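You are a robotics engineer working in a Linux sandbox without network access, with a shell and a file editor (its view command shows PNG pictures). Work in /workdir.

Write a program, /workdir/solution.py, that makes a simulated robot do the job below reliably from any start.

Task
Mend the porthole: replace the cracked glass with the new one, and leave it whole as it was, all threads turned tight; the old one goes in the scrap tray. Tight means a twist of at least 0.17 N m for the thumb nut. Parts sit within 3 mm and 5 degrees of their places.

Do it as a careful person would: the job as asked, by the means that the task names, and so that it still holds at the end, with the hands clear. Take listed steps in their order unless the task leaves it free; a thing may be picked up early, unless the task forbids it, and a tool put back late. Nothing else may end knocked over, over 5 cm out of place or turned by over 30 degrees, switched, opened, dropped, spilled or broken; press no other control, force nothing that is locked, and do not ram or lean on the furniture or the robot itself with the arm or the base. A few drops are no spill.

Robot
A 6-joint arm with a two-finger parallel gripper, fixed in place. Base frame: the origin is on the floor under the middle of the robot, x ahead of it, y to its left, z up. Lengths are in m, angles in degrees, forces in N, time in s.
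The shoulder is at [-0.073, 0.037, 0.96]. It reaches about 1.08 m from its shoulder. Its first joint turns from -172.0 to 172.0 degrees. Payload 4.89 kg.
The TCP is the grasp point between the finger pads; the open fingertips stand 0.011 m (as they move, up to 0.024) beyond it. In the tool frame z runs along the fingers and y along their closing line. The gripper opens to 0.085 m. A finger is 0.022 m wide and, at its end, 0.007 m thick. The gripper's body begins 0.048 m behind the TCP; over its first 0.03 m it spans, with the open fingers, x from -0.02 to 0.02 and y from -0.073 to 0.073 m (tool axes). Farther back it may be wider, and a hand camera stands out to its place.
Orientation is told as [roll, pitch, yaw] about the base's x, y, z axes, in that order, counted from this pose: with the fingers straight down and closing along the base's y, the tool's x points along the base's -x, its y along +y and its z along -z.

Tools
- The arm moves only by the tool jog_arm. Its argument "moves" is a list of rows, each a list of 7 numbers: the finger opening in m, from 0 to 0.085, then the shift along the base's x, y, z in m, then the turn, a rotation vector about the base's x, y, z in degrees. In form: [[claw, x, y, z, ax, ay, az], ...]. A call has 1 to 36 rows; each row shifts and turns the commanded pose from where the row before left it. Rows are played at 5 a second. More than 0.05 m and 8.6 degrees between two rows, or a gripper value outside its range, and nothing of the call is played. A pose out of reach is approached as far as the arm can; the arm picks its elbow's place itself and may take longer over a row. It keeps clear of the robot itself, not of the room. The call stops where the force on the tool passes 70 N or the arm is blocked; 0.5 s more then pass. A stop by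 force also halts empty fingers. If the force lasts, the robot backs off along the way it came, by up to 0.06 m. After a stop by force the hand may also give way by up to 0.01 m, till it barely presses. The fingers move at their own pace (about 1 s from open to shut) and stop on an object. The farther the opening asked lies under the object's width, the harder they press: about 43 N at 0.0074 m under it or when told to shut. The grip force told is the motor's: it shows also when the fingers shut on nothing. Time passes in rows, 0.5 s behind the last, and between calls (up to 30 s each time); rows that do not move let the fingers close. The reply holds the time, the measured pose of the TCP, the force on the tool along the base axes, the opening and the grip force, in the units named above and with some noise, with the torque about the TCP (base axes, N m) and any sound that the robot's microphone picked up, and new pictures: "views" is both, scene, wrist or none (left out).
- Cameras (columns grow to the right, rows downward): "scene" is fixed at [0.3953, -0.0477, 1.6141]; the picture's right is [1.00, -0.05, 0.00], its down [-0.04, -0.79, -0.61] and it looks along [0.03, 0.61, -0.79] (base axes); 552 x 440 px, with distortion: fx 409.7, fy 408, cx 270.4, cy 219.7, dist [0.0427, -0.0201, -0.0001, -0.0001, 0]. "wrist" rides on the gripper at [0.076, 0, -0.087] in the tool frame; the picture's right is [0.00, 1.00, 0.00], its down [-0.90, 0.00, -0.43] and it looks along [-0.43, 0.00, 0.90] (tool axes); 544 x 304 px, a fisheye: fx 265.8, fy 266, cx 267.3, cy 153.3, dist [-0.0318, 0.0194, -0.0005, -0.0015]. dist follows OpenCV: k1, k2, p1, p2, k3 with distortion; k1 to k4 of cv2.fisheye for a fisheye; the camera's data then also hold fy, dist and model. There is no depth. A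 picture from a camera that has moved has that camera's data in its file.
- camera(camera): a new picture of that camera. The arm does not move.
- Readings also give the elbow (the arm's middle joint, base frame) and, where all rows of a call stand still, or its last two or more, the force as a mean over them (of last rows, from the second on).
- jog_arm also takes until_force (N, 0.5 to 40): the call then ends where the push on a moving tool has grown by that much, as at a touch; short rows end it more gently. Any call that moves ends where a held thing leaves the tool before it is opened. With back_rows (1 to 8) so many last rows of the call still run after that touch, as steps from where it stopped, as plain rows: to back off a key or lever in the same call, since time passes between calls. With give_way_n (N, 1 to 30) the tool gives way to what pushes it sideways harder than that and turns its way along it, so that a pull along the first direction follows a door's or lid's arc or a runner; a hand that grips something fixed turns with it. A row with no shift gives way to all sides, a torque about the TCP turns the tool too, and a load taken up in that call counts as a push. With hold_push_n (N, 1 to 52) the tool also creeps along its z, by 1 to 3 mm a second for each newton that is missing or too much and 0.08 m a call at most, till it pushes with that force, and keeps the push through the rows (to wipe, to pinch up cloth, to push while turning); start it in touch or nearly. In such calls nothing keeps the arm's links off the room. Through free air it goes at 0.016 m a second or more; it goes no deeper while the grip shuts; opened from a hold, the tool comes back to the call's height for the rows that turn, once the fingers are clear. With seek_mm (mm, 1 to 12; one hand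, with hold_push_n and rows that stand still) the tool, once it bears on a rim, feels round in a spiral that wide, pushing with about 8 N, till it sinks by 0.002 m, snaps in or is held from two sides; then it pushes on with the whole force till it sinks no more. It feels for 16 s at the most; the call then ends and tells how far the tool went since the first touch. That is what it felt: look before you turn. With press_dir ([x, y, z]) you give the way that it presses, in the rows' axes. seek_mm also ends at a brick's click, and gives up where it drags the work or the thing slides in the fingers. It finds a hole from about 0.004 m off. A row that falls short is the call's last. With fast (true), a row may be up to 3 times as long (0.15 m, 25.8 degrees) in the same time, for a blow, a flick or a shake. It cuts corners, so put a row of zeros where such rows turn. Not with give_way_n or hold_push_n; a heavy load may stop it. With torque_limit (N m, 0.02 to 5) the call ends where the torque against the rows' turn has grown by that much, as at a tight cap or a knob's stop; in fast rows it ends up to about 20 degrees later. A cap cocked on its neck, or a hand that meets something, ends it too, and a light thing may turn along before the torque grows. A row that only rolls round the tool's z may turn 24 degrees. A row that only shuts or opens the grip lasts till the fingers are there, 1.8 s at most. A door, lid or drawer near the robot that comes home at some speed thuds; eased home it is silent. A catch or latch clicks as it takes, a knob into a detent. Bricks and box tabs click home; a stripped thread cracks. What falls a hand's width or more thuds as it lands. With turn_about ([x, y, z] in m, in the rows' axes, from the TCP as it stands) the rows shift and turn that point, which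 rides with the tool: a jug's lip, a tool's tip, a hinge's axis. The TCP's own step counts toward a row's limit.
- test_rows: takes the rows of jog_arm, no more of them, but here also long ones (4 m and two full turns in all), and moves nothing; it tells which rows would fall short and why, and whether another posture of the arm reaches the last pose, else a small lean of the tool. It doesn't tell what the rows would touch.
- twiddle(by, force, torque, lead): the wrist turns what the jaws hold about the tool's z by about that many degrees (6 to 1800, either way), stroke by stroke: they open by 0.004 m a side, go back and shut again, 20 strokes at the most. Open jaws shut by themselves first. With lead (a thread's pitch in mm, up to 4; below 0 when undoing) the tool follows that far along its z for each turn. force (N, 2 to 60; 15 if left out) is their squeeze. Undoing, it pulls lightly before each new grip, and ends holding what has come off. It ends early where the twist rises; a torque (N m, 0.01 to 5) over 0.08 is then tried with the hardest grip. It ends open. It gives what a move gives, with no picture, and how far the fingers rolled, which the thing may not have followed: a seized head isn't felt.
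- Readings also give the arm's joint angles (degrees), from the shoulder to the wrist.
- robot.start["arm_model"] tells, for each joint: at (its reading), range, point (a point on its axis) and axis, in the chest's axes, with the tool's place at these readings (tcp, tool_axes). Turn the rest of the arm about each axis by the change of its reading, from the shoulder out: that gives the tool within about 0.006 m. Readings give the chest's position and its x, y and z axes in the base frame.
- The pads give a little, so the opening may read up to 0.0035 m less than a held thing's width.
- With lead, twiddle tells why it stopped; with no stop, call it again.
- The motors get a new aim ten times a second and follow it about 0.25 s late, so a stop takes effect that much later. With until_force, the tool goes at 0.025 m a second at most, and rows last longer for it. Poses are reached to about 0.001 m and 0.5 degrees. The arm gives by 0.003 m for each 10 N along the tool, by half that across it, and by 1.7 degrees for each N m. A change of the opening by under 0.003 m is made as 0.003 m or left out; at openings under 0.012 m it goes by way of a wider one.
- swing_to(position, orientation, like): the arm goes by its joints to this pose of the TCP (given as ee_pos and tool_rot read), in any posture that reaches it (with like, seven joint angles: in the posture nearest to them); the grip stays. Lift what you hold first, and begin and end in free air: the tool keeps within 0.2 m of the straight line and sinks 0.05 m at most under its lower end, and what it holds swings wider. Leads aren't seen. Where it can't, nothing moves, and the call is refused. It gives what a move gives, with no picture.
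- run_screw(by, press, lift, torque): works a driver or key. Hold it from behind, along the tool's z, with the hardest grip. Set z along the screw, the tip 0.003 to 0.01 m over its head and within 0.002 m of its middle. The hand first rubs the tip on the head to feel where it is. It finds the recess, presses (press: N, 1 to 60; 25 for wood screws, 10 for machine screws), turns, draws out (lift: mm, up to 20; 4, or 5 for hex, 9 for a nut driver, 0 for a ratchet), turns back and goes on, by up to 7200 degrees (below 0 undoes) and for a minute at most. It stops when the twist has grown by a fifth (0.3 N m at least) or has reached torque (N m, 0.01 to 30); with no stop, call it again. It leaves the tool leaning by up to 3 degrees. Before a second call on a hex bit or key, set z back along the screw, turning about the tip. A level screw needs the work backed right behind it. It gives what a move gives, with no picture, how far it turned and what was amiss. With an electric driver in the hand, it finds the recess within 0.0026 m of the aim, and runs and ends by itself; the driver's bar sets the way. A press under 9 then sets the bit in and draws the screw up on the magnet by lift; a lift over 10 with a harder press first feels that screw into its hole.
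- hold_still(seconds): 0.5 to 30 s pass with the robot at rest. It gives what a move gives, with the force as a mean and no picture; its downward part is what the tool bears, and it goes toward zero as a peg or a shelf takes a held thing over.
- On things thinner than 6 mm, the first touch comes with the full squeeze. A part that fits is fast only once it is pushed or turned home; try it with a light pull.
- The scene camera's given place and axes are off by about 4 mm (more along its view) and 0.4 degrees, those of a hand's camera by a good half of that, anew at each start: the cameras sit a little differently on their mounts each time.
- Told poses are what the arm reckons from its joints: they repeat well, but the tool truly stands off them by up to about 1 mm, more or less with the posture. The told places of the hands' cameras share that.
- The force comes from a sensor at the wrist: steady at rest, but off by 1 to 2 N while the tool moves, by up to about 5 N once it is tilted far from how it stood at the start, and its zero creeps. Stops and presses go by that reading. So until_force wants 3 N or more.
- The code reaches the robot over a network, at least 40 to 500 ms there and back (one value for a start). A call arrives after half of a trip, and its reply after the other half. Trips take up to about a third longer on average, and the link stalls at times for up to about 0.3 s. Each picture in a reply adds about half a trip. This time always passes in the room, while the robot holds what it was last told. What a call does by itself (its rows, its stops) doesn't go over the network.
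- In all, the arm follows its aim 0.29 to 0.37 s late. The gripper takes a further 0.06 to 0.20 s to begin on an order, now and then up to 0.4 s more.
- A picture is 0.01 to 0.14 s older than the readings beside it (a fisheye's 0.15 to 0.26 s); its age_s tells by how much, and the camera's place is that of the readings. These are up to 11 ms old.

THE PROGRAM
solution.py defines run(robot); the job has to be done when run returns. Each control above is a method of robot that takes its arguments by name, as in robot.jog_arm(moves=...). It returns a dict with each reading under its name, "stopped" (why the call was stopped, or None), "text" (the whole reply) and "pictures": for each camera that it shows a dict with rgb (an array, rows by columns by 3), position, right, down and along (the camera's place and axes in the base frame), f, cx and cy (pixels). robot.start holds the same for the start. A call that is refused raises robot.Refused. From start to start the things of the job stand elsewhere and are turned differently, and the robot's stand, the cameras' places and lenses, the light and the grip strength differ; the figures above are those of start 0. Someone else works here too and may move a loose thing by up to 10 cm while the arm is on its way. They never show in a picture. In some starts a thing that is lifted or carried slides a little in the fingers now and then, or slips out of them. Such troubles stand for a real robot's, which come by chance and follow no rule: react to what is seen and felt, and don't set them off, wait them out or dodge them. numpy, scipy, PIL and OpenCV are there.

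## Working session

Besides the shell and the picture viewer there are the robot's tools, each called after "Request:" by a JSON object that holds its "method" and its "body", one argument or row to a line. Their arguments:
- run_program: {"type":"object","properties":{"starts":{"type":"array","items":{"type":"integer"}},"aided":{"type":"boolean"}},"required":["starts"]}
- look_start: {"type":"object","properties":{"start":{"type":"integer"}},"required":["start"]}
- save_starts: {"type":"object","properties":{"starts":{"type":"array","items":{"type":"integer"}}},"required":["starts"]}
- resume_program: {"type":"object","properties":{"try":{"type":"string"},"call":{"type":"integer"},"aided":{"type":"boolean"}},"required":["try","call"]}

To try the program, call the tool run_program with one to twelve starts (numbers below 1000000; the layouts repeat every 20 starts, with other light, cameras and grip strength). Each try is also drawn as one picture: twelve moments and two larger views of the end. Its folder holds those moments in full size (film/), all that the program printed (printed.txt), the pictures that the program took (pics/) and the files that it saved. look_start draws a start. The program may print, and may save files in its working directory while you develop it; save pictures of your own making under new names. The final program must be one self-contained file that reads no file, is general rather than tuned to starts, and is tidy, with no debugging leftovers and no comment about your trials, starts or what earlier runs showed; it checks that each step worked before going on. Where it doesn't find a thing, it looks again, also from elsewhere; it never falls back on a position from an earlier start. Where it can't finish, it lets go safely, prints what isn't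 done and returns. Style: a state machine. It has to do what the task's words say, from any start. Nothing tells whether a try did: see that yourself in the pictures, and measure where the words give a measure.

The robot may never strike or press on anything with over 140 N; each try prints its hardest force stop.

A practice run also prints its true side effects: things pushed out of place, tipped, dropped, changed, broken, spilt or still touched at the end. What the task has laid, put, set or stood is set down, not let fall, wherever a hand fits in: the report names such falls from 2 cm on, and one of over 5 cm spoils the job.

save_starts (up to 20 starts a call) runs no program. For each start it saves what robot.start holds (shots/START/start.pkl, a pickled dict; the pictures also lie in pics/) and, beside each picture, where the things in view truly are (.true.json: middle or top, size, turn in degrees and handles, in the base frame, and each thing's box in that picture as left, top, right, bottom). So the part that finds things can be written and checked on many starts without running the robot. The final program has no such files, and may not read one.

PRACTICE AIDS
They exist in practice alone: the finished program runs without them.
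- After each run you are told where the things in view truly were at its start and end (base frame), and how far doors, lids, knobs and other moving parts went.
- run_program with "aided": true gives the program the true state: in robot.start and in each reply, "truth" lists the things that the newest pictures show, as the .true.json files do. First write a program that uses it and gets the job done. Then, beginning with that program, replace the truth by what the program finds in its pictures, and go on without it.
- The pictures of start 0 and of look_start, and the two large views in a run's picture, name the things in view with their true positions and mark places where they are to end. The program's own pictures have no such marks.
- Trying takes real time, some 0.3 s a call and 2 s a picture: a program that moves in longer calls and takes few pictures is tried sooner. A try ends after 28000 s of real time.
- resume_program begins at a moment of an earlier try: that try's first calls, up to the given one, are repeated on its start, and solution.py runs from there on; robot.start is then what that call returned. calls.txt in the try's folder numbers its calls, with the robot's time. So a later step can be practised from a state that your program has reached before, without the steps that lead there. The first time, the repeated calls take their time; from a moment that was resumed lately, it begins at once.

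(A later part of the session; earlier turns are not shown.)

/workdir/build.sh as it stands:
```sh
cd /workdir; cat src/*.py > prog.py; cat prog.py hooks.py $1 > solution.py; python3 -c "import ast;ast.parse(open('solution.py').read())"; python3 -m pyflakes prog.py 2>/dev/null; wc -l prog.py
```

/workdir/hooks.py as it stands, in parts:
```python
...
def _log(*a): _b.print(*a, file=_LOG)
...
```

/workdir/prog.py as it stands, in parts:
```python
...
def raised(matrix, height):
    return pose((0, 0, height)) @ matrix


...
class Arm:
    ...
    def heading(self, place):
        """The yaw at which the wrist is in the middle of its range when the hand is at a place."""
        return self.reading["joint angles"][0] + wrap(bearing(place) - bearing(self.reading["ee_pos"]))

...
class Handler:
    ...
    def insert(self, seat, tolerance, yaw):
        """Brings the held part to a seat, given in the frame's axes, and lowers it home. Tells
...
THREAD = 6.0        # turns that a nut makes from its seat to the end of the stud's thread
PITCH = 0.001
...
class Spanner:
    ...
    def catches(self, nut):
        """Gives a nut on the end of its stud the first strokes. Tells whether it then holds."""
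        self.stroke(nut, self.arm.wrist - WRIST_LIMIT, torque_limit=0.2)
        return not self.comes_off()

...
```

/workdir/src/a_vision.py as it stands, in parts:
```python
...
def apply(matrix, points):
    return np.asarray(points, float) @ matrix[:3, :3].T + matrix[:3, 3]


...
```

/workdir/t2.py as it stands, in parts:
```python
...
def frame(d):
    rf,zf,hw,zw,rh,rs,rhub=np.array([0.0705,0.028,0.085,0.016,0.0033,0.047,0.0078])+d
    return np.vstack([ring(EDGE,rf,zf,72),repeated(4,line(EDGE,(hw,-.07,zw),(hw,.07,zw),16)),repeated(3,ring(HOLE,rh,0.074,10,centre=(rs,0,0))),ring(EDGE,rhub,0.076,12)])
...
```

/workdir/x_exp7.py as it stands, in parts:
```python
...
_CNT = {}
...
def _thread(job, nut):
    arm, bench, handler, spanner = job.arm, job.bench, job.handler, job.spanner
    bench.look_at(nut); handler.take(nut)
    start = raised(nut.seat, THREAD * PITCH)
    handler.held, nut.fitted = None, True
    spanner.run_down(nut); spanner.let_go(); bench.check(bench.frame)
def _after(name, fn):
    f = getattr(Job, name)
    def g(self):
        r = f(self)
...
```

```bash
cd /workdir; python3 - <<'EOF'
s=open('x_exp7.py').read()
s=s.replace("""    start = raised(nut.seat, THREAD * PITCH)
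    handler.held, nut.fitted = None, True
""","""    start = raised(nut.seat, THREAD * PITCH)
    h = handler.insert(start, 0.0018, arm.heading(apply(bench.frame.where, start[:3, 3])) + 155)
    spanner.turns_out[nut] = THREAD; _CNT[nut] = 0
    _log("PROF catches", nut.name, "%.1f" % (1000 * h), spanner.catches(nut))
    handler.held, nut.fitted = None, True
""")
open('x_exp7.py','w').write(s)
EOF
sed -n 23,34p x_exp7.py; bash build.sh x_exp7.py; cat src/a_vision.py
```

```text
def _thread(job, nut):
    arm, bench, handler, spanner = job.arm, job.bench, job.handler, job.spanner
    bench.look_at(nut); handler.take(nut)
    start = raised(nut.seat, THREAD * PITCH)
    h = handler.insert(start, 0.0018, arm.heading(apply(bench.frame.where, start[:3, 3])) + 155)
    spanner.turns_out[nut] = THREAD; _CNT[nut] = 0
    _log("PROF catches", nut.name, "%.1f" % (1000 * h), spanner.catches(nut))
    handler.held, nut.fitted = None, True
    spanner.run_down(nut); spanner.let_go(); bench.check(bench.frame)
def _after(name, fn):
    f = getattr(Job, name)
    def g(self):
1735 prog.py
"""Mend the porthole: strip it, scrap the cracked glass, fit the new one, rebuild and tighten it."""
import copy
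import functools

import cv2
import numpy as np
from scipy.spatial.transform import Rotation

# ---------------------------------------------------------------------------------------------
# Poses are 4 x 4 matrices in the base frame. Lengths are in m and angles in degrees. The hand's
# pose is that of the TCP, with z pointing back from the fingers and the camera on its -x side.
# ---------------------------------------------------------------------------------------------
UP = np.array([0.0, 0.0, 1.0])
RANDOM = np.random.default_rng(0)


def pose(place=(0, 0, 0), yaw=0.0, pitch=0.0, roll=0.0):
    matrix = np.eye(4)
    matrix[:3, :3] = Rotation.from_euler("xyz", [roll, pitch, yaw], degrees=True).as_matrix()
    matrix[:3, 3] = place
    return matrix


def nudged(matrix, step):
    """The pose shifted by step[:3] and turned about its own origin by the vector step[3:] (rad)."""
    result = matrix.copy()
    result[:3, 3] += step[:3]
    result[:3, :3] = Rotation.from_rotvec(step[3:]).as_matrix() @ matrix[:3, :3]
    return result


def apply(matrix, points):
    return np.asarray(points, float) @ matrix[:3, :3].T + matrix[:3, 3]


def yaw_of(matrix):
    return np.degrees(np.arctan2(matrix[1, 0] - matrix[0, 1], matrix[0, 0] + matrix[1, 1]))


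def tilt_of(matrix):
    return np.degrees(np.arccos(np.clip(matrix[2, 2], -1, 1)))


def wrap(angle, period=360.0):
    return (angle + period / 2) % period - period / 2


def apart(first, second):
    """Level distance between the origins of two poses."""
    return np.linalg.norm(first[:2, 3] - second[:2, 3])


def polar(radius, angle, z=0.0):
    return np.array([radius * np.cos(np.radians(angle)), radius * np.sin(np.radians(angle)), z])


def finger_reach(opening):
    """How far the fingertips stand beyond the TCP."""
    return np.sqrt(0.0575 ** 2 - (opening / 2 - 0.0055) ** 2) - 0.033


# ---------------------------------------------------------------------------------------------
# Pictures
# ---------------------------------------------------------------------------------------------
EDGE, HOLE, RIDGE, BRASS, GREY, RED, WOOD, GREEN = range(8)
HUES = {  # log(R / G) and log(G / B), with their spreads
    BRASS: (0.25, 0.92, 0.17, 0.30),
    GREY: (0.0, 0.06, 0.12, 0.16),
    RED: (0.90, 0.17, 0.32, 0.25),
    WOOD: (0.33, 0.32, 0.16, 0.18),
    GREEN: (-0.33, 0.24, 0.19, 0.20),
}
EDGE_LEVEL = 0.06
RIDGE_LEVEL = 0.04


def blur(image, sigma):
    return cv2.GaussianBlur(image, (0, 0), sigma)


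def sample(image, pixels):
    """Interpolated values of an image at a two-dimensional array of pixel positions."""
    return cv2.remap(image, pixels.astype(np.float32), None, cv2.INTER_LINEAR)


def box(xs, ys, zs):
    return np.array([(x, y, z) for x in xs for y in ys for z in zs], float)


def finger_blocks(opening):
    """The corners of six-sided blocks that make up the fingers, in the hand's axes."""
    tip, inner = -finger_reach(opening), opening / 2
    sections = [((0.011, inner + 0.0005, inner + 0.007, tip),
                 (0.011, inner + 0.0005, inner + 0.007, tip + 0.038)),
                ((0.008, inner + 0.004, inner + 0.007, tip + 0.012),
                 (0.010, inner + 0.004, inner + 0.017, tip + 0.034)),
                ((0.014, inner + 0.001, inner + 0.024, tip + 0.037),
                 (0.016, inner / 2 + 0.008, inner + 0.026, tip + 0.068))]
    return [np.vstack([box((-half, half), (side * near, side * far), (z,))
                       for half, near, far, z in ends]) for ends in sections for side in (1, -1)]


def told_camera(picture):
    camera = np.eye(4)
    camera[:3] = np.array([picture[key] for key in ("right", "down", "along", "position")]).T
    return camera


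class View:
    """A picture with its camera, and the cues in it that shapes are matched against. The wrist
    camera is placed by the hand's pose and its mount on the hand."""

    def __init__(self, picture, hand=None, mount=None, opening=None):
        self.lens, self.hand = picture, hand
        self.camera = told_camera(picture) if hand is None else hand @ mount
        self.rgb = picture["rgb"].astype(np.float32)
        self.clear = self.unhidden(opening)
        self.cues = self.extract_cues()
        self.blurred = {}

    @property
    def eye(self):
        return self.camera[:3, 3]

    def in_hand(self):
        """The same view, reckoned in the hand's axes."""
        view = copy.copy(self)
        view.camera = np.linalg.inv(self.hand) @ self.camera
        return view

    def against(self, earlier):
        """The same view with only those cues that an earlier view from the same place lacks."""
        now, then = (np.log(blur(view.rgb, 1) + 10) for view in (self, earlier))
        window = cv2.createHanningWindow(self.clear.shape[::-1], cv2.CV_32F) * self.clear
        shift = cv2.phaseCorrelate(blur(then[..., 0], 1), blur(now[..., 0], 1), window ** 2)[0]
        then = sample(then, np.dstack(np.indices(self.clear.shape)[::-1]) - np.clip(shift, -5, 5))
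        then += np.median(now - then, axis=(0, 1))
        near = np.ones((4, 4), np.uint8)
        excess = np.maximum(now - cv2.dilate(then, near), cv2.erode(then, near) - now).max(2)
        changed = cv2.dilate(np.clip(blur(excess.clip(0), 1) / 0.05 - 0.4, 0, 1), np.ones((7, 7)))
        view = copy.copy(self)
        view.cues, view.blurred = self.cues.copy(), {}
        view.cues[:RIDGE + 1] *= changed[..., None]
        return view

    def share(self, kind, points):
        """How much of a hue shows at the points; NaN where they are hidden."""
        pixels = self.project(points).reshape(-1, points.shape[-2], 2)
        shares = sample(self.cues[kind], pixels)[..., 0]
        return np.where(sample(self.clear, pixels) > 0.99, shares, np.nan).reshape(points.shape[:-1])

    def project(self, points):
        kind = points.dtype
        local = (points - self.eye.astype(kind)) @ self.camera[:3, :3].astype(kind)
        x, y, z = local[..., 0], local[..., 1], local[..., 2]
        k = [float(value) for value in self.lens["dist"]]
        if self.lens["model"] == "fisheye":
            radius = np.sqrt(x * x + y * y) + 1e-9
            angle = np.minimum(np.arctan2(radius, z), 1.5)
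            a2 = angle * angle
            scale = angle * (1 + a2 * (k[0] + a2 * (k[1] + a2 * (k[2] + a2 * k[3])))) / radius
        else:
            z = np.maximum(z, 1e-3)
            r2 = np.minimum((x * x + y * y) / (z * z), 1.0)
            scale = (1 + r2 * (k[0] + r2 * k[1])) / z
        return np.stack([self.lens["cx"] + self.lens["f"] * scale * x,
                         self.lens["cy"] + self.lens["fy"] * scale * y], -1)

    def unhidden(self, opening):
        """1 where the picture shows the room; 0 on the fingers, the border and the black corners."""
        clear = np.zeros(self.rgb.shape[:2], np.uint8)
        clear[3:-3, 3:-3] = 1
        if self.hand is not None:
            rows, columns = np.indices(clear.shape)
            clear[np.hypot(columns - self.lens["cx"], rows - self.lens["cy"]) > 260] = 0
            for block in finger_blocks(opening):
                corners = apply(self.hand, block)
                between = (corners[:, None] + corners[None]).reshape(-1, 3) / 2
                hull = cv2.convexHull(np.round(self.project(between)).astype(np.int32))
                cv2.fillConvexPoly(clear, hull, 0)
            clear = cv2.erode(clear, np.ones((5, 5), np.uint8))
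        return clear.astype(np.float32)

    def extract_cues(self):
        """Two maps for each kind of cue: a vector for the three kinds of line, a share for hues."""
        smooth = blur(self.rgb, 0.8)
        light = blur(self.rgb.mean(2), 6) + 15
        dy, dx = np.gradient(smooth, axis=(0, 1))
        cues = np.zeros((len(HUES) + 3,) + light.shape + (2,), np.float32)

        def directed(size, first, second):
            return np.dstack([first, second]) * (size / (np.hypot(first, second) + 1e-6))[..., None]

        cues[EDGE] = directed(np.sqrt((dx * dx + dy * dy).mean(2)) / (EDGE_LEVEL * light),
                              (dx * dx - dy * dy).sum(2), (2 * dx * dy).sum(2))
        cues[HOLE] = np.dstack([dx[..., 0], dy[..., 0]]) / (2 * EDGE_LEVEL * light[..., None])
        wy, wx = np.gradient(smooth.mean(2))
        (xy, xx), yy = np.gradient(wx), np.gradient(wy)[0]
        crest = np.maximum(np.hypot(xx - yy, 2 * xy) - xx - yy, 0) / 2
        cues[RIDGE] = directed(crest / (RIDGE_LEVEL * light), yy - xx, -2 * xy)
        level = np.log(smooth + 3)
        warm, yellow = level[..., 0] - level[..., 1], level[..., 1] - level[..., 2]
        for kind, (u, v, du, dv) in HUES.items():
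            # Brass that mirrors brass has the same hue, only deeper.
            depth = np.clip(yellow / v, 1, 2) if kind == BRASS else 1
            distance = ((warm / depth - u) / du) ** 2 + ((yellow / depth - v) / dv) ** 2
            cues[kind, ..., 0] = 1 / (1 + (distance / 2) ** 2)
        return cues

    def spread(self, sigma):
        """The cues, levelled and spread over sigma pixels, as one flat table."""
        if sigma not in self.blurred:
            maps = self.cues.copy()
            for kind in (EDGE, HOLE, RIDGE):
                size = np.linalg.norm(maps[kind], axis=2, keepdims=True)
                wide = blur(maps[kind] * size / (0.5 + size ** 2), sigma) * (1 + sigma)
                maps[kind] = wide / (0.6 + np.linalg.norm(wide, axis=2, keepdims=True))
            for kind in HUES:
                maps[kind] = blur(maps[kind], sigma * 0.6)
            self.blurred[sigma] = maps.reshape(-1, 2).astype(np.float16)
        return self.blurred[sigma]


# ---------------------------------------------------------------------------------------------
# Shapes. A shape is a table of marks: place, tangent, the normals of two faces (the mark shows
# when either is turned to the camera) and the kind of cue that is expected there.
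# ---------------------------------------------------------------------------------------------
def ring(kind, radius, z, count, face=1, wall=False, centre=(0, 0, 0), span=(0, 360)):
    marks = []
    for angle in span[0] + (np.arange(count) + 0.5) * (span[1] - span[0]) / count:
        out = polar(1, angle)
        sides = [face * UP if face else out, out if wall or not face else face * UP]
        marks.append([*(polar(radius, angle, z) + centre), *polar(face or 1, angle + 90),
                      *sides[0], *sides[1], kind])
    return np.array(marks)


def line(kind, start, end, count):
    start, end = np.array(start, float), np.array(end, float)
    way = (end - start) / np.linalg.norm(end - start)
    return np.array([[*(start + (end - start) * (i + 0.5) / count), *way, *UP, *UP, kind]
                     for i in range(count)])


def repeated(times, *tables):
    """The marks, copied evenly round the z axis."""
    marks = np.vstack(tables)
    copies = []
    for i in range(times):
        vectors = marks[:, :12].reshape(-1, 4, 3) @ pose(yaw=360 * i / times)[:3, :3].T
        copies.append(np.c_[vectors.reshape(-1, 12), marks[:, 12]])
    return np.vstack(copies)


def cast(marks, poses, view):
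    """For each pose and mark: its pixel, the normal of its line there, and whether it faces us."""
    turns, places = poses[:, :3, :3], poses[:, None, :3, 3]
    marks = marks.astype(poses.dtype)
    points = marks[:, :3] @ turns.transpose(0, 2, 1) + places
    pixels = view.project(points)
    ahead = view.project(points + 0.001 * marks[:, 3:6] @ turns.transpose(0, 2, 1)) - pixels
    normals = ahead[..., ::-1] * np.array([-1, 1], poses.dtype)
    normals /= np.sqrt((normals ** 2).sum(-1, keepdims=True)) + 1e-9
    sight = (view.eye.astype(poses.dtype) - places) @ turns - marks[:, :3]
    facing = np.maximum((sight * marks[:, 6:9]).sum(-1), (sight * marks[:, 9:12]).sum(-1))
    return pixels, normals, facing > 0.15 * np.sqrt((sight ** 2).sum(-1))


def probes(kinds, normals):
    """What the two maps of a cue are multiplied by, for lines with these normals."""
    c, s = normals[..., 0], normals[..., 1]
    first = np.where(kinds == HOLE, c, np.where(kinds > RIDGE, 1, c * c - s * s))
    return first, np.where(kinds == HOLE, s, 2 * c * s)


def batches(poses):
    return np.array_split(poses, 1 + len(poses) // 2000)


def rough_match(marks, poses, views, sigma):
    """How well the shape suits the blurred cues of the views, for many poses at once."""
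    kinds = marks[:, 12].astype(int)
    groups = np.c_[kinds <= RIDGE, kinds > RIDGE].astype(np.float32)
    total, count = np.zeros((2, len(poses), 2), np.float32)
    for view in views:
        height, width = view.clear.shape
        pixels, normals, facing = cast(marks, poses.astype(np.float32), view)
        index = (np.clip(pixels[..., 1] + 0.5, 0, height - 1).astype(int) * width
                 + np.clip(pixels[..., 0] + 0.5, 0, width - 1).astype(int))
        cue = view.spread(sigma)[index + kinds * height * width]
        first, second = probes(kinds, normals)
        clear = view.clear.ravel()[index] * facing
        total += (clear * (cue[..., 0] * first + cue[..., 1] * second)) @ groups
        count += (0.4 * facing + 0.6 * clear) @ groups
    lines, hues = (total / (count + 1)).T
    return (lines + 0.15) * (hues + 0.15) if groups[:, 1].any() else lines


def trace(marks, where, view, reach):
    """Looks across each line mark for its line. Gives the marks, line points, normals, strengths."""
    marks = marks[marks[:, 12] <= RIDGE]
    pixels, normals, facing = (array[0] for array in cast(marks, where[None], view))
    shown = facing & (sample(view.clear, pixels[None])[0] > 0.99)
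    marks, pixels, normals = marks[shown], pixels[shown], normals[shown]
    offsets = np.arange(-reach - 1, reach + 1.01, 0.5)
    profile = np.zeros((len(marks), len(offsets)))
    for kind in np.unique(marks[:, 12]).astype(int):
        own = marks[:, 12] == kind
        cue = sample(view.cues[kind], pixels[own, None] + offsets[:, None] * normals[own, None])
        first, second = probes(kind, normals[own, None])
        across = np.maximum(cue[..., 0] * first + cue[..., 1] * second, 0)
        profile[own] = across ** 3 / ((cue ** 2).sum(-1) + 1e-6)
    before, middle, after = profile[:, :-4], profile[:, 2:-2], profile[:, 4:]
    crest = (middle >= profile[:, 1:-3]) & (middle >= profile[:, 3:-1])
    strength = crest * middle ** 2 / (0.3 + middle ** 2)
    rank = strength * middle ** 0.3 * np.exp(-0.5 * (offsets[2:-2] / reach) ** 2)
    best = (np.arange(len(marks)), rank.argmax(1))
    bend = np.maximum(2 * middle[best] - before[best] - after[best], 1e-6)
    shift = offsets[2:-2][best[1]] + np.clip((after[best] - before[best]) / (2 * bend), -0.6, 0.6)
    return marks, pixels + shift[:, None] * normals, normals, strength[best]


def adjust(marks, place, views, spreads, reaches=(3, 2, 2, 1.5, 1.5)):
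    """Least-squares fit of a shape's lines. place(x) gives the pose for the unknowns x, which are
    expected to lie within their spreads of zero; it may also move the cameras."""
    x = np.zeros(len(spreads))
    for reach in reaches:
        found = [trace(marks, place(x * spreads), view, reach) for view in views]

        def misses(x):
            where = place(x * spreads)
            return np.concatenate([((view.project(apply(where, own[:, :3])) - points) * normals).sum(1)
                                   for view, (own, points, normals, _) in zip(views, found)])

        miss = misses(x)
        slopes = np.array([misses(x + step) - miss for step in 0.01 * np.eye(len(x))]).T / 0.01
        strengths = np.concatenate([entry[3] for entry in found])
        step = np.zeros(len(x))
        for _ in range(4):
            weights = strengths / (1 + ((miss + slopes @ step) / (0.4 * reach)) ** 2) ** 2
            step = -np.linalg.solve(slopes.T @ (slopes * weights[:, None]) + np.eye(len(x)),
                                    slopes.T @ (miss * weights) + x)
        x += step
    return x * spreads


def hue_shares(marks, where, views):
    """For each mark of hue that shows in a view, how well its hue is borne out."""
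    shares = []
    for view in views:
        facing = cast(marks, where[None], view)[2][0]
        for kind in HUES:
            points = apply(where, marks[facing & (marks[:, 12] == kind), :3])
            if len(points):
                shares.extend(view.share(kind, points))
    return [share for share in shares if not np.isnan(share)]


def agreement(marks, where, views):
    """The share of the shape's lines that the views bear out at this pose, lessened where its
    hues are wrong or little of it shows."""
    lines = []
    for view in views:
        own, points, _, strength = trace(marks, where, view, 2)
        miss = np.linalg.norm(view.project(apply(where, own[:, :3])) - points, axis=1)
        lines.extend(strength / (1 + miss ** 4))
    enough = 0.2 * (marks[:, 12] <= RIDGE).sum() * min(len(views), 2)
    hues = hue_shares(marks, where, views) or [1.0]
    return sum(lines) / max(len(lines), enough) * min(1.0, np.mean(hues) / 0.6)


# How far a first guess may be off: shifts along, then turns about, x, y and z.
FREE = np.array([0.004, 0.004, 0.004, 0.14, 0.14, 0.14])
LEVEL = np.array([0.004, 0.004, 1e-5, 1e-4, 1e-4, 0.06])
UPRIGHT = np.array([0.004, 0.004, 0.008, 1e-4, 1e-4, 0.06])
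GRIPPED = np.array([0.003, 0.0006, 0.003, 0.015, 0.10, 0.04])


def refine(marks, guess, views, freedom):
    """The pose near the guess that fits best, and its agreement."""
    where = nudged(guess, adjust(marks, lambda x: nudged(guess, x), views, freedom))
    return where, agreement(marks, where, views)


def scattered(poses, count, spreads):
    """Each pose, followed by count - 1 random neighbours of it."""
    steps = RANDOM.normal(size=(len(poses), count, 6)) * spreads
    steps *= RANDOM.choice([0.3, 1.0], size=steps.shape)
    steps[:, 0] = 0
    result = np.repeat(poses, count, axis=0)
    steps = steps.reshape(-1, 6)
    result[:, :3, 3] += steps[:, :3]
    result[:, :3, :3] = Rotation.from_rotvec(steps[:, 3:]).as_matrix() @ result[:, :3, :3]
    return result


def leading(poses, scores, count, cell):
    """The best poses, with no two of them alike in lean and in the same cell of that size."""
    poses = poses[np.argsort(-scores)[:30 * count]]
    cells = np.round(np.c_[poses[:, :3, 3] / cell, poses[:, :3, 2] / (0.2 + 20 * cell)]).astype(int)
    return poses[np.sort(np.unique(cells, axis=0, return_index=True)[1])[:count]]


def search(marks, seeds, views, freedom, prior=lambda poses: 1.0, cell=0.005):
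    """Climbs from the most promising seeds to the poses that fit best, best first. The prior
    weighs poses by how plausible they are."""
    few = marks[::1 + len(marks) // 60]
    poses, scores = seeds, np.concatenate([rough_match(few, batch, views, 3) * prior(batch)
                                           for batch in batches(seeds)])
    for sigma, keep, trials, size in ((3, 120, 30, 1.2), (3, 80, 40, 1), (2, 50, 40, 0.8),
                                      (2, 30, 50, 0.6), (1, 20, 50, 0.4), (1, 12, 60, 0.25)):
        poses = scattered(leading(poses, scores, keep, cell), trials, size * freedom)
        scores = rough_match(few if sigma == 3 else marks, poses, views, sigma) * prior(poses)
        scores = scores.reshape(-1, trials)
        poses, scores = poses[scores.argmax(1) + trials * np.arange(len(scores))], scores.max(1)
    fits = [refine(marks, guess, views, freedom) for guess in leading(poses, scores, 6, cell)]
    return sorted(fits, key=lambda fit: -fit[1])
```

Request:
{"method": "run_program", "body": {
  "starts": [340,341,342,346,349,351,352,353,350,347,355,359],
  "aided": true
}}

```text
start 340: the program ran to its end; ended at 1564 s after 463 calls; force stops 0; side effects: none; picture: runs/023_start340/film.png
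truly, at the start (base frame, m): porthole frame middle [0.502, 0.466, 0.774], turned -97.0 degrees; glass middle [0.572, 0.324, 0.758], turned -171.0 degrees; porthole gasket middle [0.502, 0.466, 0.783], turned -97.0 degrees; porthole bezel middle [0.514, 0.464, 0.792], turned -97.0 degrees; porthole guard middle [0.514, 0.464, 0.806], turned -97.0 degrees; thumb nut middle [0.549, 0.46, 0.807], turned -97.0 degrees; thumb nut middle [0.484, 0.509, 0.807], turned -97.0 degrees; thumb nut middle [0.474, 0.428, 0.807], turned -97.0 degrees; cracked glass middle [0.502, 0.466, 0.776], turned -97.0 degrees; scrap top [0.535, 0.66, 0.744], turned -78.0 degrees; porthole parts board middle [0.618, 0.229, 0.745], turned -93.0 degrees; white plug middle [0.546, 0.085, 0.746], turned -90.0 degrees; white lead middle [0.648, 0.07, 0.743]; white plug middle [0.546, 0.055, 0.746], turned -90.0 degrees; red plug middle [0.548, 0.025, 0.746], turned -90.0 degrees; red lead middle [0.648, 0.01, 0.743]
truly, at the end (base frame, m): porthole frame middle [0.503, 0.467, 0.774], turned -97.0 degrees; glass middle [0.503, 0.467, 0.776], turned -178.0 degrees; porthole gasket middle [0.503, 0.467, 0.784], turned -97.0 degrees; porthole bezel middle [0.515, 0.466, 0.792], turned -97.0 degrees; porthole guard middle [0.515, 0.465, 0.807], turned -97.0 degrees; thumb nut middle [0.484, 0.51, 0.809], turned -112.0 degrees; thumb nut middle [0.474, 0.429, 0.809], turned -132.0 degrees; cracked glass middle [0.535, 0.66, 0.752], turned -79.0 degrees; scrap top [0.535, 0.66, 0.744], turned -78.0 degrees; scrap tray middle [0.535, 0.66, 0.756], turned -78.0 degrees; duster middle [0.648, 0.819, 0.76], its own corners [[0.53, 0.824, 0.741], [0.651, 0.878, 0.741], [0.76, 0.739, 0.765], [0.728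, 0.833, 0.758]], 21% lying open
cpu 146 10 notes; 1559 Not done: fit nuts, tighten nuts, test nuts

start 341: the program ran to its end; ended at 1689 s after 723 calls; force stops 0; side effects: none; picture: runs/023_start341/film.png
truly, at the start (base frame, m): porthole frame middle [0.531, 0.366, 0.774], turned -84.0 degrees; glass middle [0.69, 0.198, 0.758], turned -148.0 degrees; porthole gasket middle [0.531, 0.366, 0.783], turned -84.0 degrees; porthole bezel middle [0.543, 0.367, 0.792], turned -84.0 degrees; porthole guard middle [0.543, 0.367, 0.806], turned -84.0 degrees; thumb nut middle [0.578, 0.371, 0.807], turned -84.0 degrees; thumb nut middle [0.504, 0.405, 0.807], turned -84.0 degrees; thumb nut middle [0.512, 0.324, 0.807], turned -84.0 degrees; cracked glass middle [0.531, 0.366, 0.776], turned -84.0 degrees; scrap top [0.621, 0.577, 0.744], turned -106.0 degrees; white plug middle [0.596, -0.015, 0.746], turned -90.0 degrees; white plug middle [0.596, -0.045, 0.746], turned -90.0 degrees; porthole parts board middle [0.691, 0.132, 0.745], turned -92.0 degrees; red plug middle [0.598, -0.075, 0.746], turned -90.0 degrees; white lead middle [0.698, -0.03, 0.743]; red plug middle [0.598, -0.105, 0.746], turned -90.0 degrees
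truly, at the end (base frame, m): porthole frame middle [0.532, 0.366, 0.774], turned -85.0 degrees; glass middle [0.533, 0.367, 0.776], turned -142.0 degrees; porthole gasket middle [0.533, 0.366, 0.784], turned -85.0 degrees; porthole bezel middle [0.544, 0.367, 0.792], turned -85.0 degrees; porthole guard middle [0.544, 0.368, 0.807], turned -84.0 degrees; thumb nut middle [0.579, 0.371, 0.808], turned -117.0 degrees; thumb nut middle [0.505, 0.405, 0.808], turned -132.0 degrees; thumb nut middle [0.512, 0.324, 0.807], turned 100.0 degrees; cracked glass middle [0.62, 0.579, 0.752], turned -17.0 degrees; scrap top [0.621, 0.577, 0.744], turned -106.0 degrees; scrap tray middle [0.621, 0.577, 0.756], turned -106.0 degrees; porthole parts board middle [0.691, 0.132, 0.745], turned -92.0 degrees; duster middle [0.698, 0.719, 0.76], its own corners [[0.58, 0.724, 0.741], [0.701, 0.778, 0.741], [0.81, 0.639, 0.765], [0.778, 0.733, 0.758]], 21% lying open
cpu 41 1 notes; 1685 Done: the porthole has its new glass and is tight; the old g

start 342: the program ran to its end; ended at 1840 s after 808 calls; force stops 0; side effects: none; picture: runs/023_start342/film.png
truly, at the start (base frame, m): porthole frame middle [0.573, 0.47, 0.774], turned -78.0 degrees; glass middle [0.557, 0.308, 0.755], turned -69.0 degrees; porthole gasket middle [0.573, 0.47, 0.783], turned -78.0 degrees; porthole bezel middle [0.585, 0.473, 0.792], turned -78.0 degrees; porthole guard middle [0.585, 0.473, 0.806], turned -78.0 degrees; thumb nut middle [0.619, 0.48, 0.807], turned -78.0 degrees; thumb nut middle [0.542, 0.505, 0.807], turned -78.0 degrees; thumb nut middle [0.559, 0.426, 0.807], turned -78.0 degrees; cracked glass middle [0.573, 0.47, 0.776], turned -78.0 degrees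; scrap top [0.672, 0.661, 0.744], turned -96.0 degrees; white plug middle [0.596, 0.085, 0.746], turned -90.0 degrees; white plug middle [0.596, 0.055, 0.746], turned -90.0 degrees; red plug middle [0.598, 0.025, 0.746], turned -90.0 degrees; porthole parts board middle [0.675, 0.23, 0.745], turned -90.0 degrees; white lead middle [0.698, 0.07, 0.743]; red plug middle [0.598, -0.005, 0.746], turned -90.0 degrees
truly, at the end (base frame, m): porthole frame middle [0.572, 0.471, 0.774], turned -78.0 degrees; glass middle [0.571, 0.471, 0.776], turned -72.0 degrees; porthole gasket middle [0.572, 0.471, 0.783], turned -79.0 degrees; porthole bezel middle [0.583, 0.474, 0.792], turned -78.0 degrees; porthole guard middle [0.583, 0.473, 0.806], turned -77.0 degrees; thumb nut middle [0.541, 0.506, 0.807], turned 122.0 degrees; thumb nut middle [0.557, 0.426, 0.807], turned 145.0 degrees; thumb nut middle [0.618, 0.48, 0.808], turned 142.0 degrees; cracked glass middle [0.673, 0.661, 0.752], turned -96.0 degrees; scrap top [0.672, 0.661, 0.744], turned -96.0 degrees; scrap tray middle [0.672, 0.661, 0.756], turned -96.0 degrees; porthole parts board middle [0.675, 0.23, 0.745], turned -90.0 degrees; leaflet middle [0.949, 0.459, 0.873], turned -94.0 degrees; duster middle [0.698, 0.819, 0.76], its own corners [[0.58, 0.824, 0.741], [0.701, 0.878, 0.741], [0.81, 0.739, 0.765], [0.778, 0.833, 0.758]], 21% lying open; white plug middle [0.596, 0.085, 0.746], turned -90.0 degrees
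cpu 41 1 notes; 1836 Done: the porthole has its new glass and is tight; the old g

start 346: the program ran to its end; ended at 1510 s after 615 calls; force stops 0; side effects: none; picture: runs/023_start346/film.png
truly, at the start (base frame, m): porthole frame middle [0.567, 0.465, 0.774], turned -85.0 degrees; glass middle [0.671, 0.29, 0.758], turned 87.0 degrees; porthole gasket middle [0.567, 0.465, 0.783], turned -85.0 degrees; porthole bezel middle [0.579, 0.466, 0.792], turned -85.0 degrees; porthole guard middle [0.579, 0.466, 0.806], turned -85.0 degrees; thumb nut middle [0.614, 0.469, 0.807], turned -85.0 degrees; thumb nut middle [0.54, 0.503, 0.807], turned -85.0 degrees; thumb nut middle [0.547, 0.422, 0.807], turned -85.0 degrees; cracked glass middle [0.567, 0.465, 0.776], turned -85.0 degrees; scrap top [0.625, 0.659, 0.744], turned -93.0 degrees; white plug middle [0.546, 0.055, 0.746], turned -90.0 degrees; white plug middle [0.546, 0.085, 0.746], turned -90.0 degrees; red plug middle [0.548, 0.025, 0.746], turned -90.0 degrees; red plug middle [0.548, -0.005, 0.746], turned -90.0 degrees; white lead middle [0.648, 0.07, 0.743]; orange plug middle [0.548, -0.035, 0.746], turned -90.0 degrees
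truly, at the end (base frame, m): porthole frame middle [0.567, 0.465, 0.774], turned -84.0 degrees; glass middle [0.671, 0.29, 0.758], turned 87.0 degrees; porthole gasket middle [0.569, 0.48, 0.784], turned -74.0 degrees; porthole bezel middle [0.435, 0.612, 0.744], turned -25.0 degrees; porthole guard middle [0.411, 0.498, 0.75], turned -85.0 degrees; thumb nut middle [0.695, 0.473, 0.747], turned -57.0 degrees; thumb nut middle [0.527, 0.586, 0.747], turned -43.0 degrees; thumb nut middle [0.447, 0.426, 0.747], turned -48.0 degrees; cracked glass middle [0.567, 0.466, 0.776], turned -79.0 degrees; scrap top [0.625, 0.659, 0.744], turned -93.0 degrees; scrap tray middle [0.625, 0.659, 0.756], turned -93.0 degrees; porthole parts board middle [0.631, 0.224, 0.745], turned -90.0 degrees; leaflet middle [0.891, 0.399, 0.873], turned -91.0 degrees; white plug middle [0.546, 0.085, 0.746], turned -90.0 degrees; duster middle [0.648, 0.819, 0.76], its own corners [[0.53, 0.824, 0.741], [0.651, 0.878, 0.741], [0.76, 0.739, 0.765], [0.728, 0.833, 0.758]], 21% lying open; white lead middle [0.648, 0.07, 0.743]
cpu 115 49 notes; 1506 Not done: remove gasket, scrap old glass, fit new glass, fit

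start 349: the program ran to its end; ended at 1515 s after 454 calls; force stops 0; side effects: none; picture: runs/023_start349/film.png
truly, at the start (base frame, m): porthole frame middle [0.623, 0.471, 0.774], turned -100.0 degrees; glass middle [0.626, 0.318, 0.758], turned 102.0 degrees; porthole gasket middle [0.623, 0.471, 0.783], turned -100.0 degrees; porthole bezel middle [0.634, 0.468, 0.792], turned -100.0 degrees; porthole guard middle [0.634, 0.468, 0.806], turned -100.0 degrees; thumb nut middle [0.669, 0.462, 0.807], turned -100.0 degrees; thumb nut middle [0.607, 0.515, 0.807], turned -100.0 degrees; thumb nut middle [0.592, 0.435, 0.807], turned -100.0 degrees; cracked glass middle [0.623, 0.471, 0.776], turned -100.0 degrees; scrap top [0.591, 0.675, 0.744], turned -83.0 degrees; white plug middle [0.596, 0.085, 0.746], turned -90.0 degrees; porthole parts board middle [0.665, 0.236, 0.745], turned -90.0 degrees; white plug middle [0.596, 0.055, 0.746], turned -90.0 degrees; white lead middle [0.698, 0.07, 0.743]; red plug middle [0.598, 0.025, 0.746], turned -90.0 degrees; red plug middle [0.598, -0.005, 0.746], turned -90.0 degrees
truly, at the end (base frame, m): porthole frame middle [0.621, 0.47, 0.774], turned -101.0 degrees; glass middle [0.626, 0.318, 0.758], turned 102.0 degrees; porthole gasket middle [0.621, 0.47, 0.783], turned -101.0 degrees; porthole bezel middle [0.633, 0.468, 0.792], turned -101.0 degrees; porthole guard middle [0.616, 0.481, 0.806], turned 19.0 degrees; thumb nut middle [0.667, 0.461, 0.809], turned -139.0 degrees; thumb nut middle [0.307, -0.354, 0.753], turned 73.0 degrees; thumb nut middle [0.505, 0.435, 0.747], turned -60.0 degrees; cracked glass middle [0.621, 0.47, 0.776], turned -112.0 degrees; scrap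 top [0.591, 0.675, 0.744], turned -83.0 degrees; leaflet middle [0.918, 0.49, 0.873], turned -89.0 degrees; porthole parts board middle [0.665, 0.236, 0.745], turned -90.0 degrees; scrap tray middle [0.591, 0.675, 0.756], turned -83.0 degrees; duster middle [0.698, 0.819, 0.76], its own corners [[0.58, 0.824, 0.741], [0.701, 0.878, 0.741], [0.81, 0.739, 0.765], [0.778, 0.833, 0.758]], 21% lying open; white plug middle [0.596, 0.085, 0.746], turned -90.0 degrees; white lead middle [0.698, 0.07, 0.743]
cpu 173 10 notes; 1511 Not done: fit nuts, tighten nuts, test nuts

start 351: the program ran to its end; ended at 1907 s after 775 calls; force stops 0; side effects: none; picture: runs/023_start351/film.png
truly, at the start (base frame, m): porthole frame middle [0.533, 0.475, 0.774], turned -91.0 degrees; glass middle [0.576, 0.344, 0.757], turned 107.0 degrees; porthole gasket middle [0.533, 0.475, 0.783], turned -91.0 degrees; porthole bezel middle [0.545, 0.475, 0.792], turned -91.0 degrees; porthole guard middle [0.545, 0.475, 0.806], turned -91.0 degrees; thumb nut middle [0.58, 0.475, 0.807], turned -91.0 degrees; thumb nut middle [0.51, 0.517, 0.807], turned -91.0 degrees; thumb nut middle [0.509, 0.435, 0.807], turned -91.0 degrees; cracked glass middle [0.533, 0.475, 0.776], turned -91.0 degrees; scrap top [0.534, 0.684, 0.744], turned -101.0 degrees
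truly, at the end (base frame, m): porthole frame middle [0.533, 0.474, 0.774], turned -91.0 degrees; glass middle [0.576, 0.344, 0.757], turned 107.0 degrees; porthole gasket middle [0.533, 0.474, 0.783], turned -91.0 degrees; porthole bezel middle [0.545, 0.474, 0.792], turned -91.0 degrees; porthole guard middle [0.545, 0.474, 0.806], turned -91.0 degrees; thumb nut middle [0.58, 0.474, 0.808], turned 176.0 degrees; thumb nut middle [0.51, 0.515, 0.807], turned -178.0 degrees; thumb nut middle [0.509, 0.434, 0.808], turned 114.0 degrees; cracked glass middle [0.533, 0.475, 0.776], turned -92.0 degrees; scrap top [0.534, 0.684, 0.744], turned -101.0 degrees; porthole parts board middle [0.625, 0.23, 0.745], turned -90.0 degrees; scrap tray middle [0.534, 0.684, 0.756], turned -101.0 degrees; white plug middle [0.546, 0.085, 0.746], turned -90.0 degrees; leaflet middle [0.906, 0.466, 0.873], turned -89.0 degrees; white plug middle [0.546, 0.055, 0.746], turned -90.0 degrees; white lead middle [0.648, 0.07, 0.743]
cpu 46 1 notes; 1902 Done: the porthole has its new glass and is tight; the old g

start 352: the program ran to its end; ended at 1781 s after 822 calls; force stops 0; side effects: none; picture: runs/023_start352/film.png
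truly, at the start (base frame, m): porthole frame middle [0.641, 0.427, 0.774], turned -85.0 degrees; glass middle [0.651, 0.276, 0.758], turned -47.0 degrees; porthole gasket middle [0.641, 0.427, 0.783], turned -85.0 degrees; porthole bezel middle [0.653, 0.428, 0.792], turned -85.0 degrees; porthole guard middle [0.653, 0.428, 0.806], turned -85.0 degrees; thumb nut middle [0.688, 0.431, 0.807], turned -85.0 degrees; thumb nut middle [0.615, 0.466, 0.807], turned -85.0 degrees; thumb nut middle [0.621, 0.385, 0.807], turned -85.0 degrees; cracked glass middle [0.641, 0.427, 0.776], turned -85.0 degrees; scrap top [0.619, 0.616, 0.744], turned -97.0 degrees
truly, at the end (base frame, m): porthole frame middle [0.641, 0.427, 0.774], turned -85.0 degrees; glass middle [0.642, 0.427, 0.776], turned -43.0 degrees; porthole gasket middle [0.642, 0.427, 0.783], turned -85.0 degrees; porthole bezel middle [0.654, 0.428, 0.792], turned -85.0 degrees; porthole guard middle [0.653, 0.428, 0.806], turned -86.0 degrees; thumb nut middle [0.688, 0.431, 0.808], turned 101.0 degrees; thumb nut middle [0.614, 0.466, 0.807], turned 159.0 degrees; thumb nut middle [0.621, 0.385, 0.807], turned 105.0 degrees; cracked glass middle [0.62, 0.616, 0.752], turned -98.0 degrees; scrap top [0.619, 0.616, 0.744], turned -97.0 degrees; porthole parts board middle [0.643, 0.196, 0.745], turned -94.0 degrees; scrap tray middle [0.619, 0.616, 0.756], turned -97.0 degrees; leaflet middle [0.916, 0.396, 0.873], turned -88.0 degrees; white plug middle [0.546, 0.035, 0.746], turned -90.0 degrees; white lead middle [0.648, 0.02, 0.743]; duster middle [0.648, 0.769, 0.76], its own corners [[0.53, 0.774, 0.741], [0.651, 0.828, 0.741], [0.76, 0.689, 0.765], [0.728, 0.783, 0.758]], 21% lying open
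cpu 47 2 notes; 1776 Done: the porthole has its new glass and is tight; the old g

start 353: the program ran to its end; ended at 1588 s after 760 calls; force stops 0; side effects: none; picture: runs/023_start353/film.png
truly, at the start (base frame, m): porthole frame middle [0.465, 0.461, 0.774], turned -98.0 degrees; glass middle [0.578, 0.311, 0.758], turned 36.0 degrees; porthole gasket middle [0.465, 0.461, 0.783], turned -98.0 degrees; porthole bezel middle [0.477, 0.46, 0.792], turned -98.0 degrees; porthole guard middle [0.477, 0.46, 0.806], turned -98.0 degrees; thumb nut middle [0.511, 0.455, 0.807], turned -98.0 degrees; thumb nut middle [0.447, 0.505, 0.807], turned -98.0 degrees; thumb nut middle [0.436, 0.424, 0.807], turned -98.0 degrees; cracked glass middle [0.465, 0.461, 0.776], turned -98.0 degrees; scrap top [0.623, 0.669, 0.744], turned -108.0 degrees
truly, at the end (base frame, m): porthole frame middle [0.464, 0.462, 0.774], turned -98.0 degrees; glass middle [0.464, 0.462, 0.776], turned 27.0 degrees; porthole gasket middle [0.464, 0.462, 0.783], turned -98.0 degrees; porthole bezel middle [0.476, 0.46, 0.792], turned -99.0 degrees; porthole guard middle [0.476, 0.46, 0.806], turned -98.0 degrees; thumb nut middle [0.446, 0.505, 0.807], turned 119.0 degrees; thumb nut middle [0.435, 0.425, 0.807], turned 115.0 degrees; thumb nut middle [0.511, 0.455, 0.808], turned -172.0 degrees; cracked glass middle [0.624, 0.669, 0.752], turned -18.0 degrees; scrap top [0.623, 0.669, 0.744], turned -108.0 degrees; scrap tray middle [0.623, 0.669, 0.756], turned -108.0 degrees; porthole parts board middle [0.625, 0.23, 0.745], turned -90.0 degrees; duster middle [0.648, 0.819, 0.76], its own corners [[0.53, 0.824, 0.741], [0.651, 0.878, 0.741], [0.76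, 0.739, 0.765], [0.728, 0.833, 0.758]], 21% lying open; leaflet middle [0.883, 0.489, 0.873], turned -82.0 degrees
cpu 41 1 notes; 1584 Done: the porthole has its new glass and is tight; the old g

start 350: the program ran to its end; ended at 1741 s after 758 calls; force stops 0; side effects: none; picture: runs/023_start350/film.png
truly, at the start (base frame, m): porthole frame middle [0.708, 0.461, 0.774], turned -97.0 degrees; glass middle [0.543, 0.343, 0.757], turned 120.0 degrees; porthole gasket middle [0.708, 0.461, 0.783], turned -97.0 degrees; porthole bezel middle [0.719, 0.459, 0.792], turned -97.0 degrees; porthole guard middle [0.719, 0.459, 0.806], turned -97.0 degrees; thumb nut middle [0.754, 0.455, 0.807], turned -97.0 degrees; thumb nut middle [0.689, 0.504, 0.807], turned -97.0 degrees; thumb nut middle [0.68, 0.423, 0.807], turned -97.0 degrees; cracked glass middle [0.707, 0.461, 0.776], turned -97.0 degrees; scrap top [0.573, 0.67, 0.744], turned -103.0 degrees; white plug middle [0.546, 0.085, 0.746], turned -90.0 degrees; white plug middle [0.546, 0.055, 0.746], turned -90.0 degrees; red plug middle [0.548, 0.025, 0.746], turned -90.0 degrees; red plug middle [0.548, -0.005, 0.746], turned -90.0 degrees; white lead middle [0.648, 0.07, 0.743]; orange plug middle [0.548, -0.035, 0.746], turned -90.0 degrees
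truly, at the end (base frame, m): porthole frame middle [0.707, 0.461, 0.774], turned -96.0 degrees; glass middle [0.707, 0.462, 0.776], turned 113.0 degrees; porthole gasket middle [0.708, 0.462, 0.783], turned -96.0 degrees; porthole bezel middle [0.72, 0.46, 0.792], turned -97.0 degrees; porthole guard middle [0.702, 0.472, 0.807], turned 24.0 degrees; thumb nut middle [0.754, 0.456, 0.807], turned 99.0 degrees; thumb nut middle [0.688, 0.504, 0.808], turned -100.0 degrees; thumb nut middle [0.679, 0.423, 0.807], turned 109.0 degrees; cracked glass middle [0.572, 0.67, 0.752], turned -13.0 degrees; scrap top [0.573, 0.67, 0.744], turned -103.0 degrees; leaflet middle [0.925, 0.405, 0.873], turned -88.0 degrees; porthole parts board middle [0.625, 0.23, 0.745], turned -90.0 degrees; scrap tray middle [0.573, 0.67, 0.756], turned -103.0 degrees; duster middle [0.648, 0.819, 0.76], its own corners [[0.53, 0.824, 0.741], [0.651, 0.878, 0.741], [0.76, 0.739, 0.765], [0.728, 0.833, 0.758]], 21% lying open; white lead middle [0.648, 0.07, 0.743]
cpu 41 1 notes; 1736 Done: the porthole has its new glass and is tight; the old g

start 347: the program ran to its end; ended at 1861 s after 761 calls; force stops 0; side effects: none; picture: runs/023_start347/film.png
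truly, at the start (base frame, m): porthole frame middle [0.481, 0.461, 0.774], turned -89.0 degrees; glass middle [0.613, 0.342, 0.758], turned 90.0 degrees; porthole gasket middle [0.481, 0.461, 0.783], turned -89.0 degrees; porthole bezel middle [0.493, 0.461, 0.792], turned -89.0 degrees; porthole guard middle [0.493, 0.461, 0.806], turned -89.0 degrees; thumb nut middle [0.528, 0.462, 0.807], turned -89.0 degrees; thumb nut middle [0.457, 0.501, 0.807], turned -89.0 degrees; thumb nut middle [0.458, 0.42, 0.807], turned -89.0 degrees; cracked glass middle [0.481, 0.461, 0.776], turned -89.0 degrees; scrap top [0.551, 0.642, 0.744], turned -89.0 degrees
truly, at the end (base frame, m): porthole frame middle [0.48, 0.461, 0.774], turned -89.0 degrees; glass middle [0.613, 0.342, 0.758], turned 90.0 degrees; porthole gasket middle [0.481, 0.461, 0.783], turned -89.0 degrees; porthole bezel middle [0.492, 0.461, 0.792], turned -89.0 degrees; porthole guard middle [0.474, 0.472, 0.806], turned 32.0 degrees; thumb nut middle [0.527, 0.462, 0.808], turned 177.0 degrees; thumb nut middle [0.456, 0.501, 0.807], turned -178.0 degrees; thumb nut middle [0.458, 0.42, 0.807], turned 175.0 degrees; cracked glass middle [0.481, 0.462, 0.776], turned -88.0 degrees; scrap top [0.551, 0.642, 0.744], turned -89.0 degrees; scrap tray middle [0.551, 0.642, 0.756], turned -89.0 degrees; porthole parts board middle [0.625, 0.23, 0.745], turned -90.0 degrees; leaflet middle [0.892, 0.538, 0.873], turned -87.0 degrees; duster middle [0.648, 0.819, 0.76], its own corners [[0.53, 0.824, 0.741], [0.651, 0.878, 0.741], [0.76, 0.739, 0.765], [0.728, 0.833, 0.758]], 21% lying open; white plug middle [0.546, 0.085, 0.746], turned -90.0 degrees
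cpu 40 1 notes; 1856 Done: the porthole has its new glass and is tight; the old g

start 355: the program ran to its end; ended at 1930 s after 852 calls; force stops 0; side effects: none; picture: runs/023_start355/film.png
truly, at the start (base frame, m): porthole frame middle [0.637, 0.472, 0.774], turned -95.0 degrees; glass middle [0.673, 0.3, 0.758], turned -155.0 degrees; porthole gasket middle [0.637, 0.472, 0.783], turned -95.0 degrees; porthole bezel middle [0.649, 0.471, 0.792], turned -95.0 degrees; porthole guard middle [0.649, 0.471, 0.806], turned -95.0 degrees; thumb nut middle [0.684, 0.468, 0.807], turned -95.0 degrees; thumb nut middle [0.617, 0.515, 0.807], turned -95.0 degrees; thumb nut middle [0.61, 0.434, 0.807], turned -95.0 degrees; cracked glass middle [0.637, 0.472, 0.776], turned -95.0 degrees; scrap top [0.592, 0.66, 0.744], turned -109.0 degrees
truly, at the end (base frame, m): porthole frame middle [0.637, 0.473, 0.774], turned -95.0 degrees; glass middle [0.637, 0.473, 0.776], turned -159.0 degrees; porthole gasket middle [0.637, 0.472, 0.783], turned -95.0 degrees; porthole bezel middle [0.649, 0.471, 0.792], turned -95.0 degrees; porthole guard middle [0.649, 0.472, 0.806], turned -95.0 degrees; thumb nut middle [0.684, 0.469, 0.808], turned 116.0 degrees; thumb nut middle [0.617, 0.515, 0.807], turned 168.0 degrees; thumb nut middle [0.61, 0.434, 0.807], turned 169.0 degrees; cracked glass middle [0.592, 0.661, 0.752], turned -19.0 degrees; scrap top [0.592, 0.66, 0.744], turned -109.0 degrees; scrap tray middle [0.592, 0.66, 0.756], turned -109.0 degrees; leaflet middle [0.904, 0.422, 0.873], turned -87.0 degrees; porthole parts board middle [0.654, 0.241, 0.745], turned -89.0 degrees; duster middle [0.648, 0.819, 0.76], its own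 corners [[0.53, 0.824, 0.741], [0.651, 0.878, 0.741], [0.76, 0.739, 0.765], [0.728, 0.833, 0.758]], 21% lying open
cpu 46 4 notes; 1925 Done: the porthole has its new glass and is tight; the old g

start 359: the program ran to its end; ended at 1538 s after 741 calls; force stops 0; side effects: none; picture: runs/023_start359/film.png
truly, at the start (base frame, m): porthole frame middle [0.511, 0.456, 0.774], turned -82.0 degrees; glass middle [0.507, 0.294, 0.756], turned -133.0 degrees; porthole gasket middle [0.511, 0.456, 0.783], turned -82.0 degrees; porthole bezel middle [0.523, 0.458, 0.792], turned -82.0 degrees; porthole guard middle [0.523, 0.458, 0.806], turned -82.0 degrees; thumb nut middle [0.558, 0.463, 0.807], turned -82.0 degrees; thumb nut middle [0.482, 0.493, 0.807], turned -82.0 degrees; thumb nut middle [0.494, 0.413, 0.807], turned -82.0 degrees; cracked glass middle [0.511, 0.456, 0.776], turned -82.0 degrees; scrap top [0.596, 0.674, 0.744], turned -99.0 degrees
truly, at the end (base frame, m): porthole frame middle [0.511, 0.456, 0.774], turned -82.0 degrees; glass middle [0.507, 0.294, 0.756], turned -133.0 degrees; porthole gasket middle [0.511, 0.457, 0.783], turned -82.0 degrees; porthole bezel middle [0.523, 0.459, 0.792], turned -82.0 degrees; porthole guard middle [0.523, 0.458, 0.806], turned -82.0 degrees; thumb nut middle [0.482, 0.493, 0.807], turned 179.0 degrees; thumb nut middle [0.494, 0.413, 0.807], turned 171.0 degrees; thumb nut middle [0.558, 0.463, 0.808], turned 146.0 degrees; cracked glass middle [0.511, 0.457, 0.776], turned -90.0 degrees; scrap top [0.596, 0.674, 0.744], turned -99.0 degrees; scrap tray middle [0.596, 0.674, 0.756], turned -99.0 degrees; porthole parts board middle [0.625, 0.23, 0.745], turned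 -90.0 degrees; duster middle [0.648, 0.819, 0.76], its own corners [[0.53, 0.824, 0.741], [0.651, 0.878, 0.741], [0.76, 0.739, 0.765], [0.728, 0.833, 0.758]], 21% lying open; leaflet middle [0.887, 0.326, 0.873], turned -96.0 degrees
cpu 41 1 notes; 1535 Done: the porthole has its new glass and is tight; the old g
```

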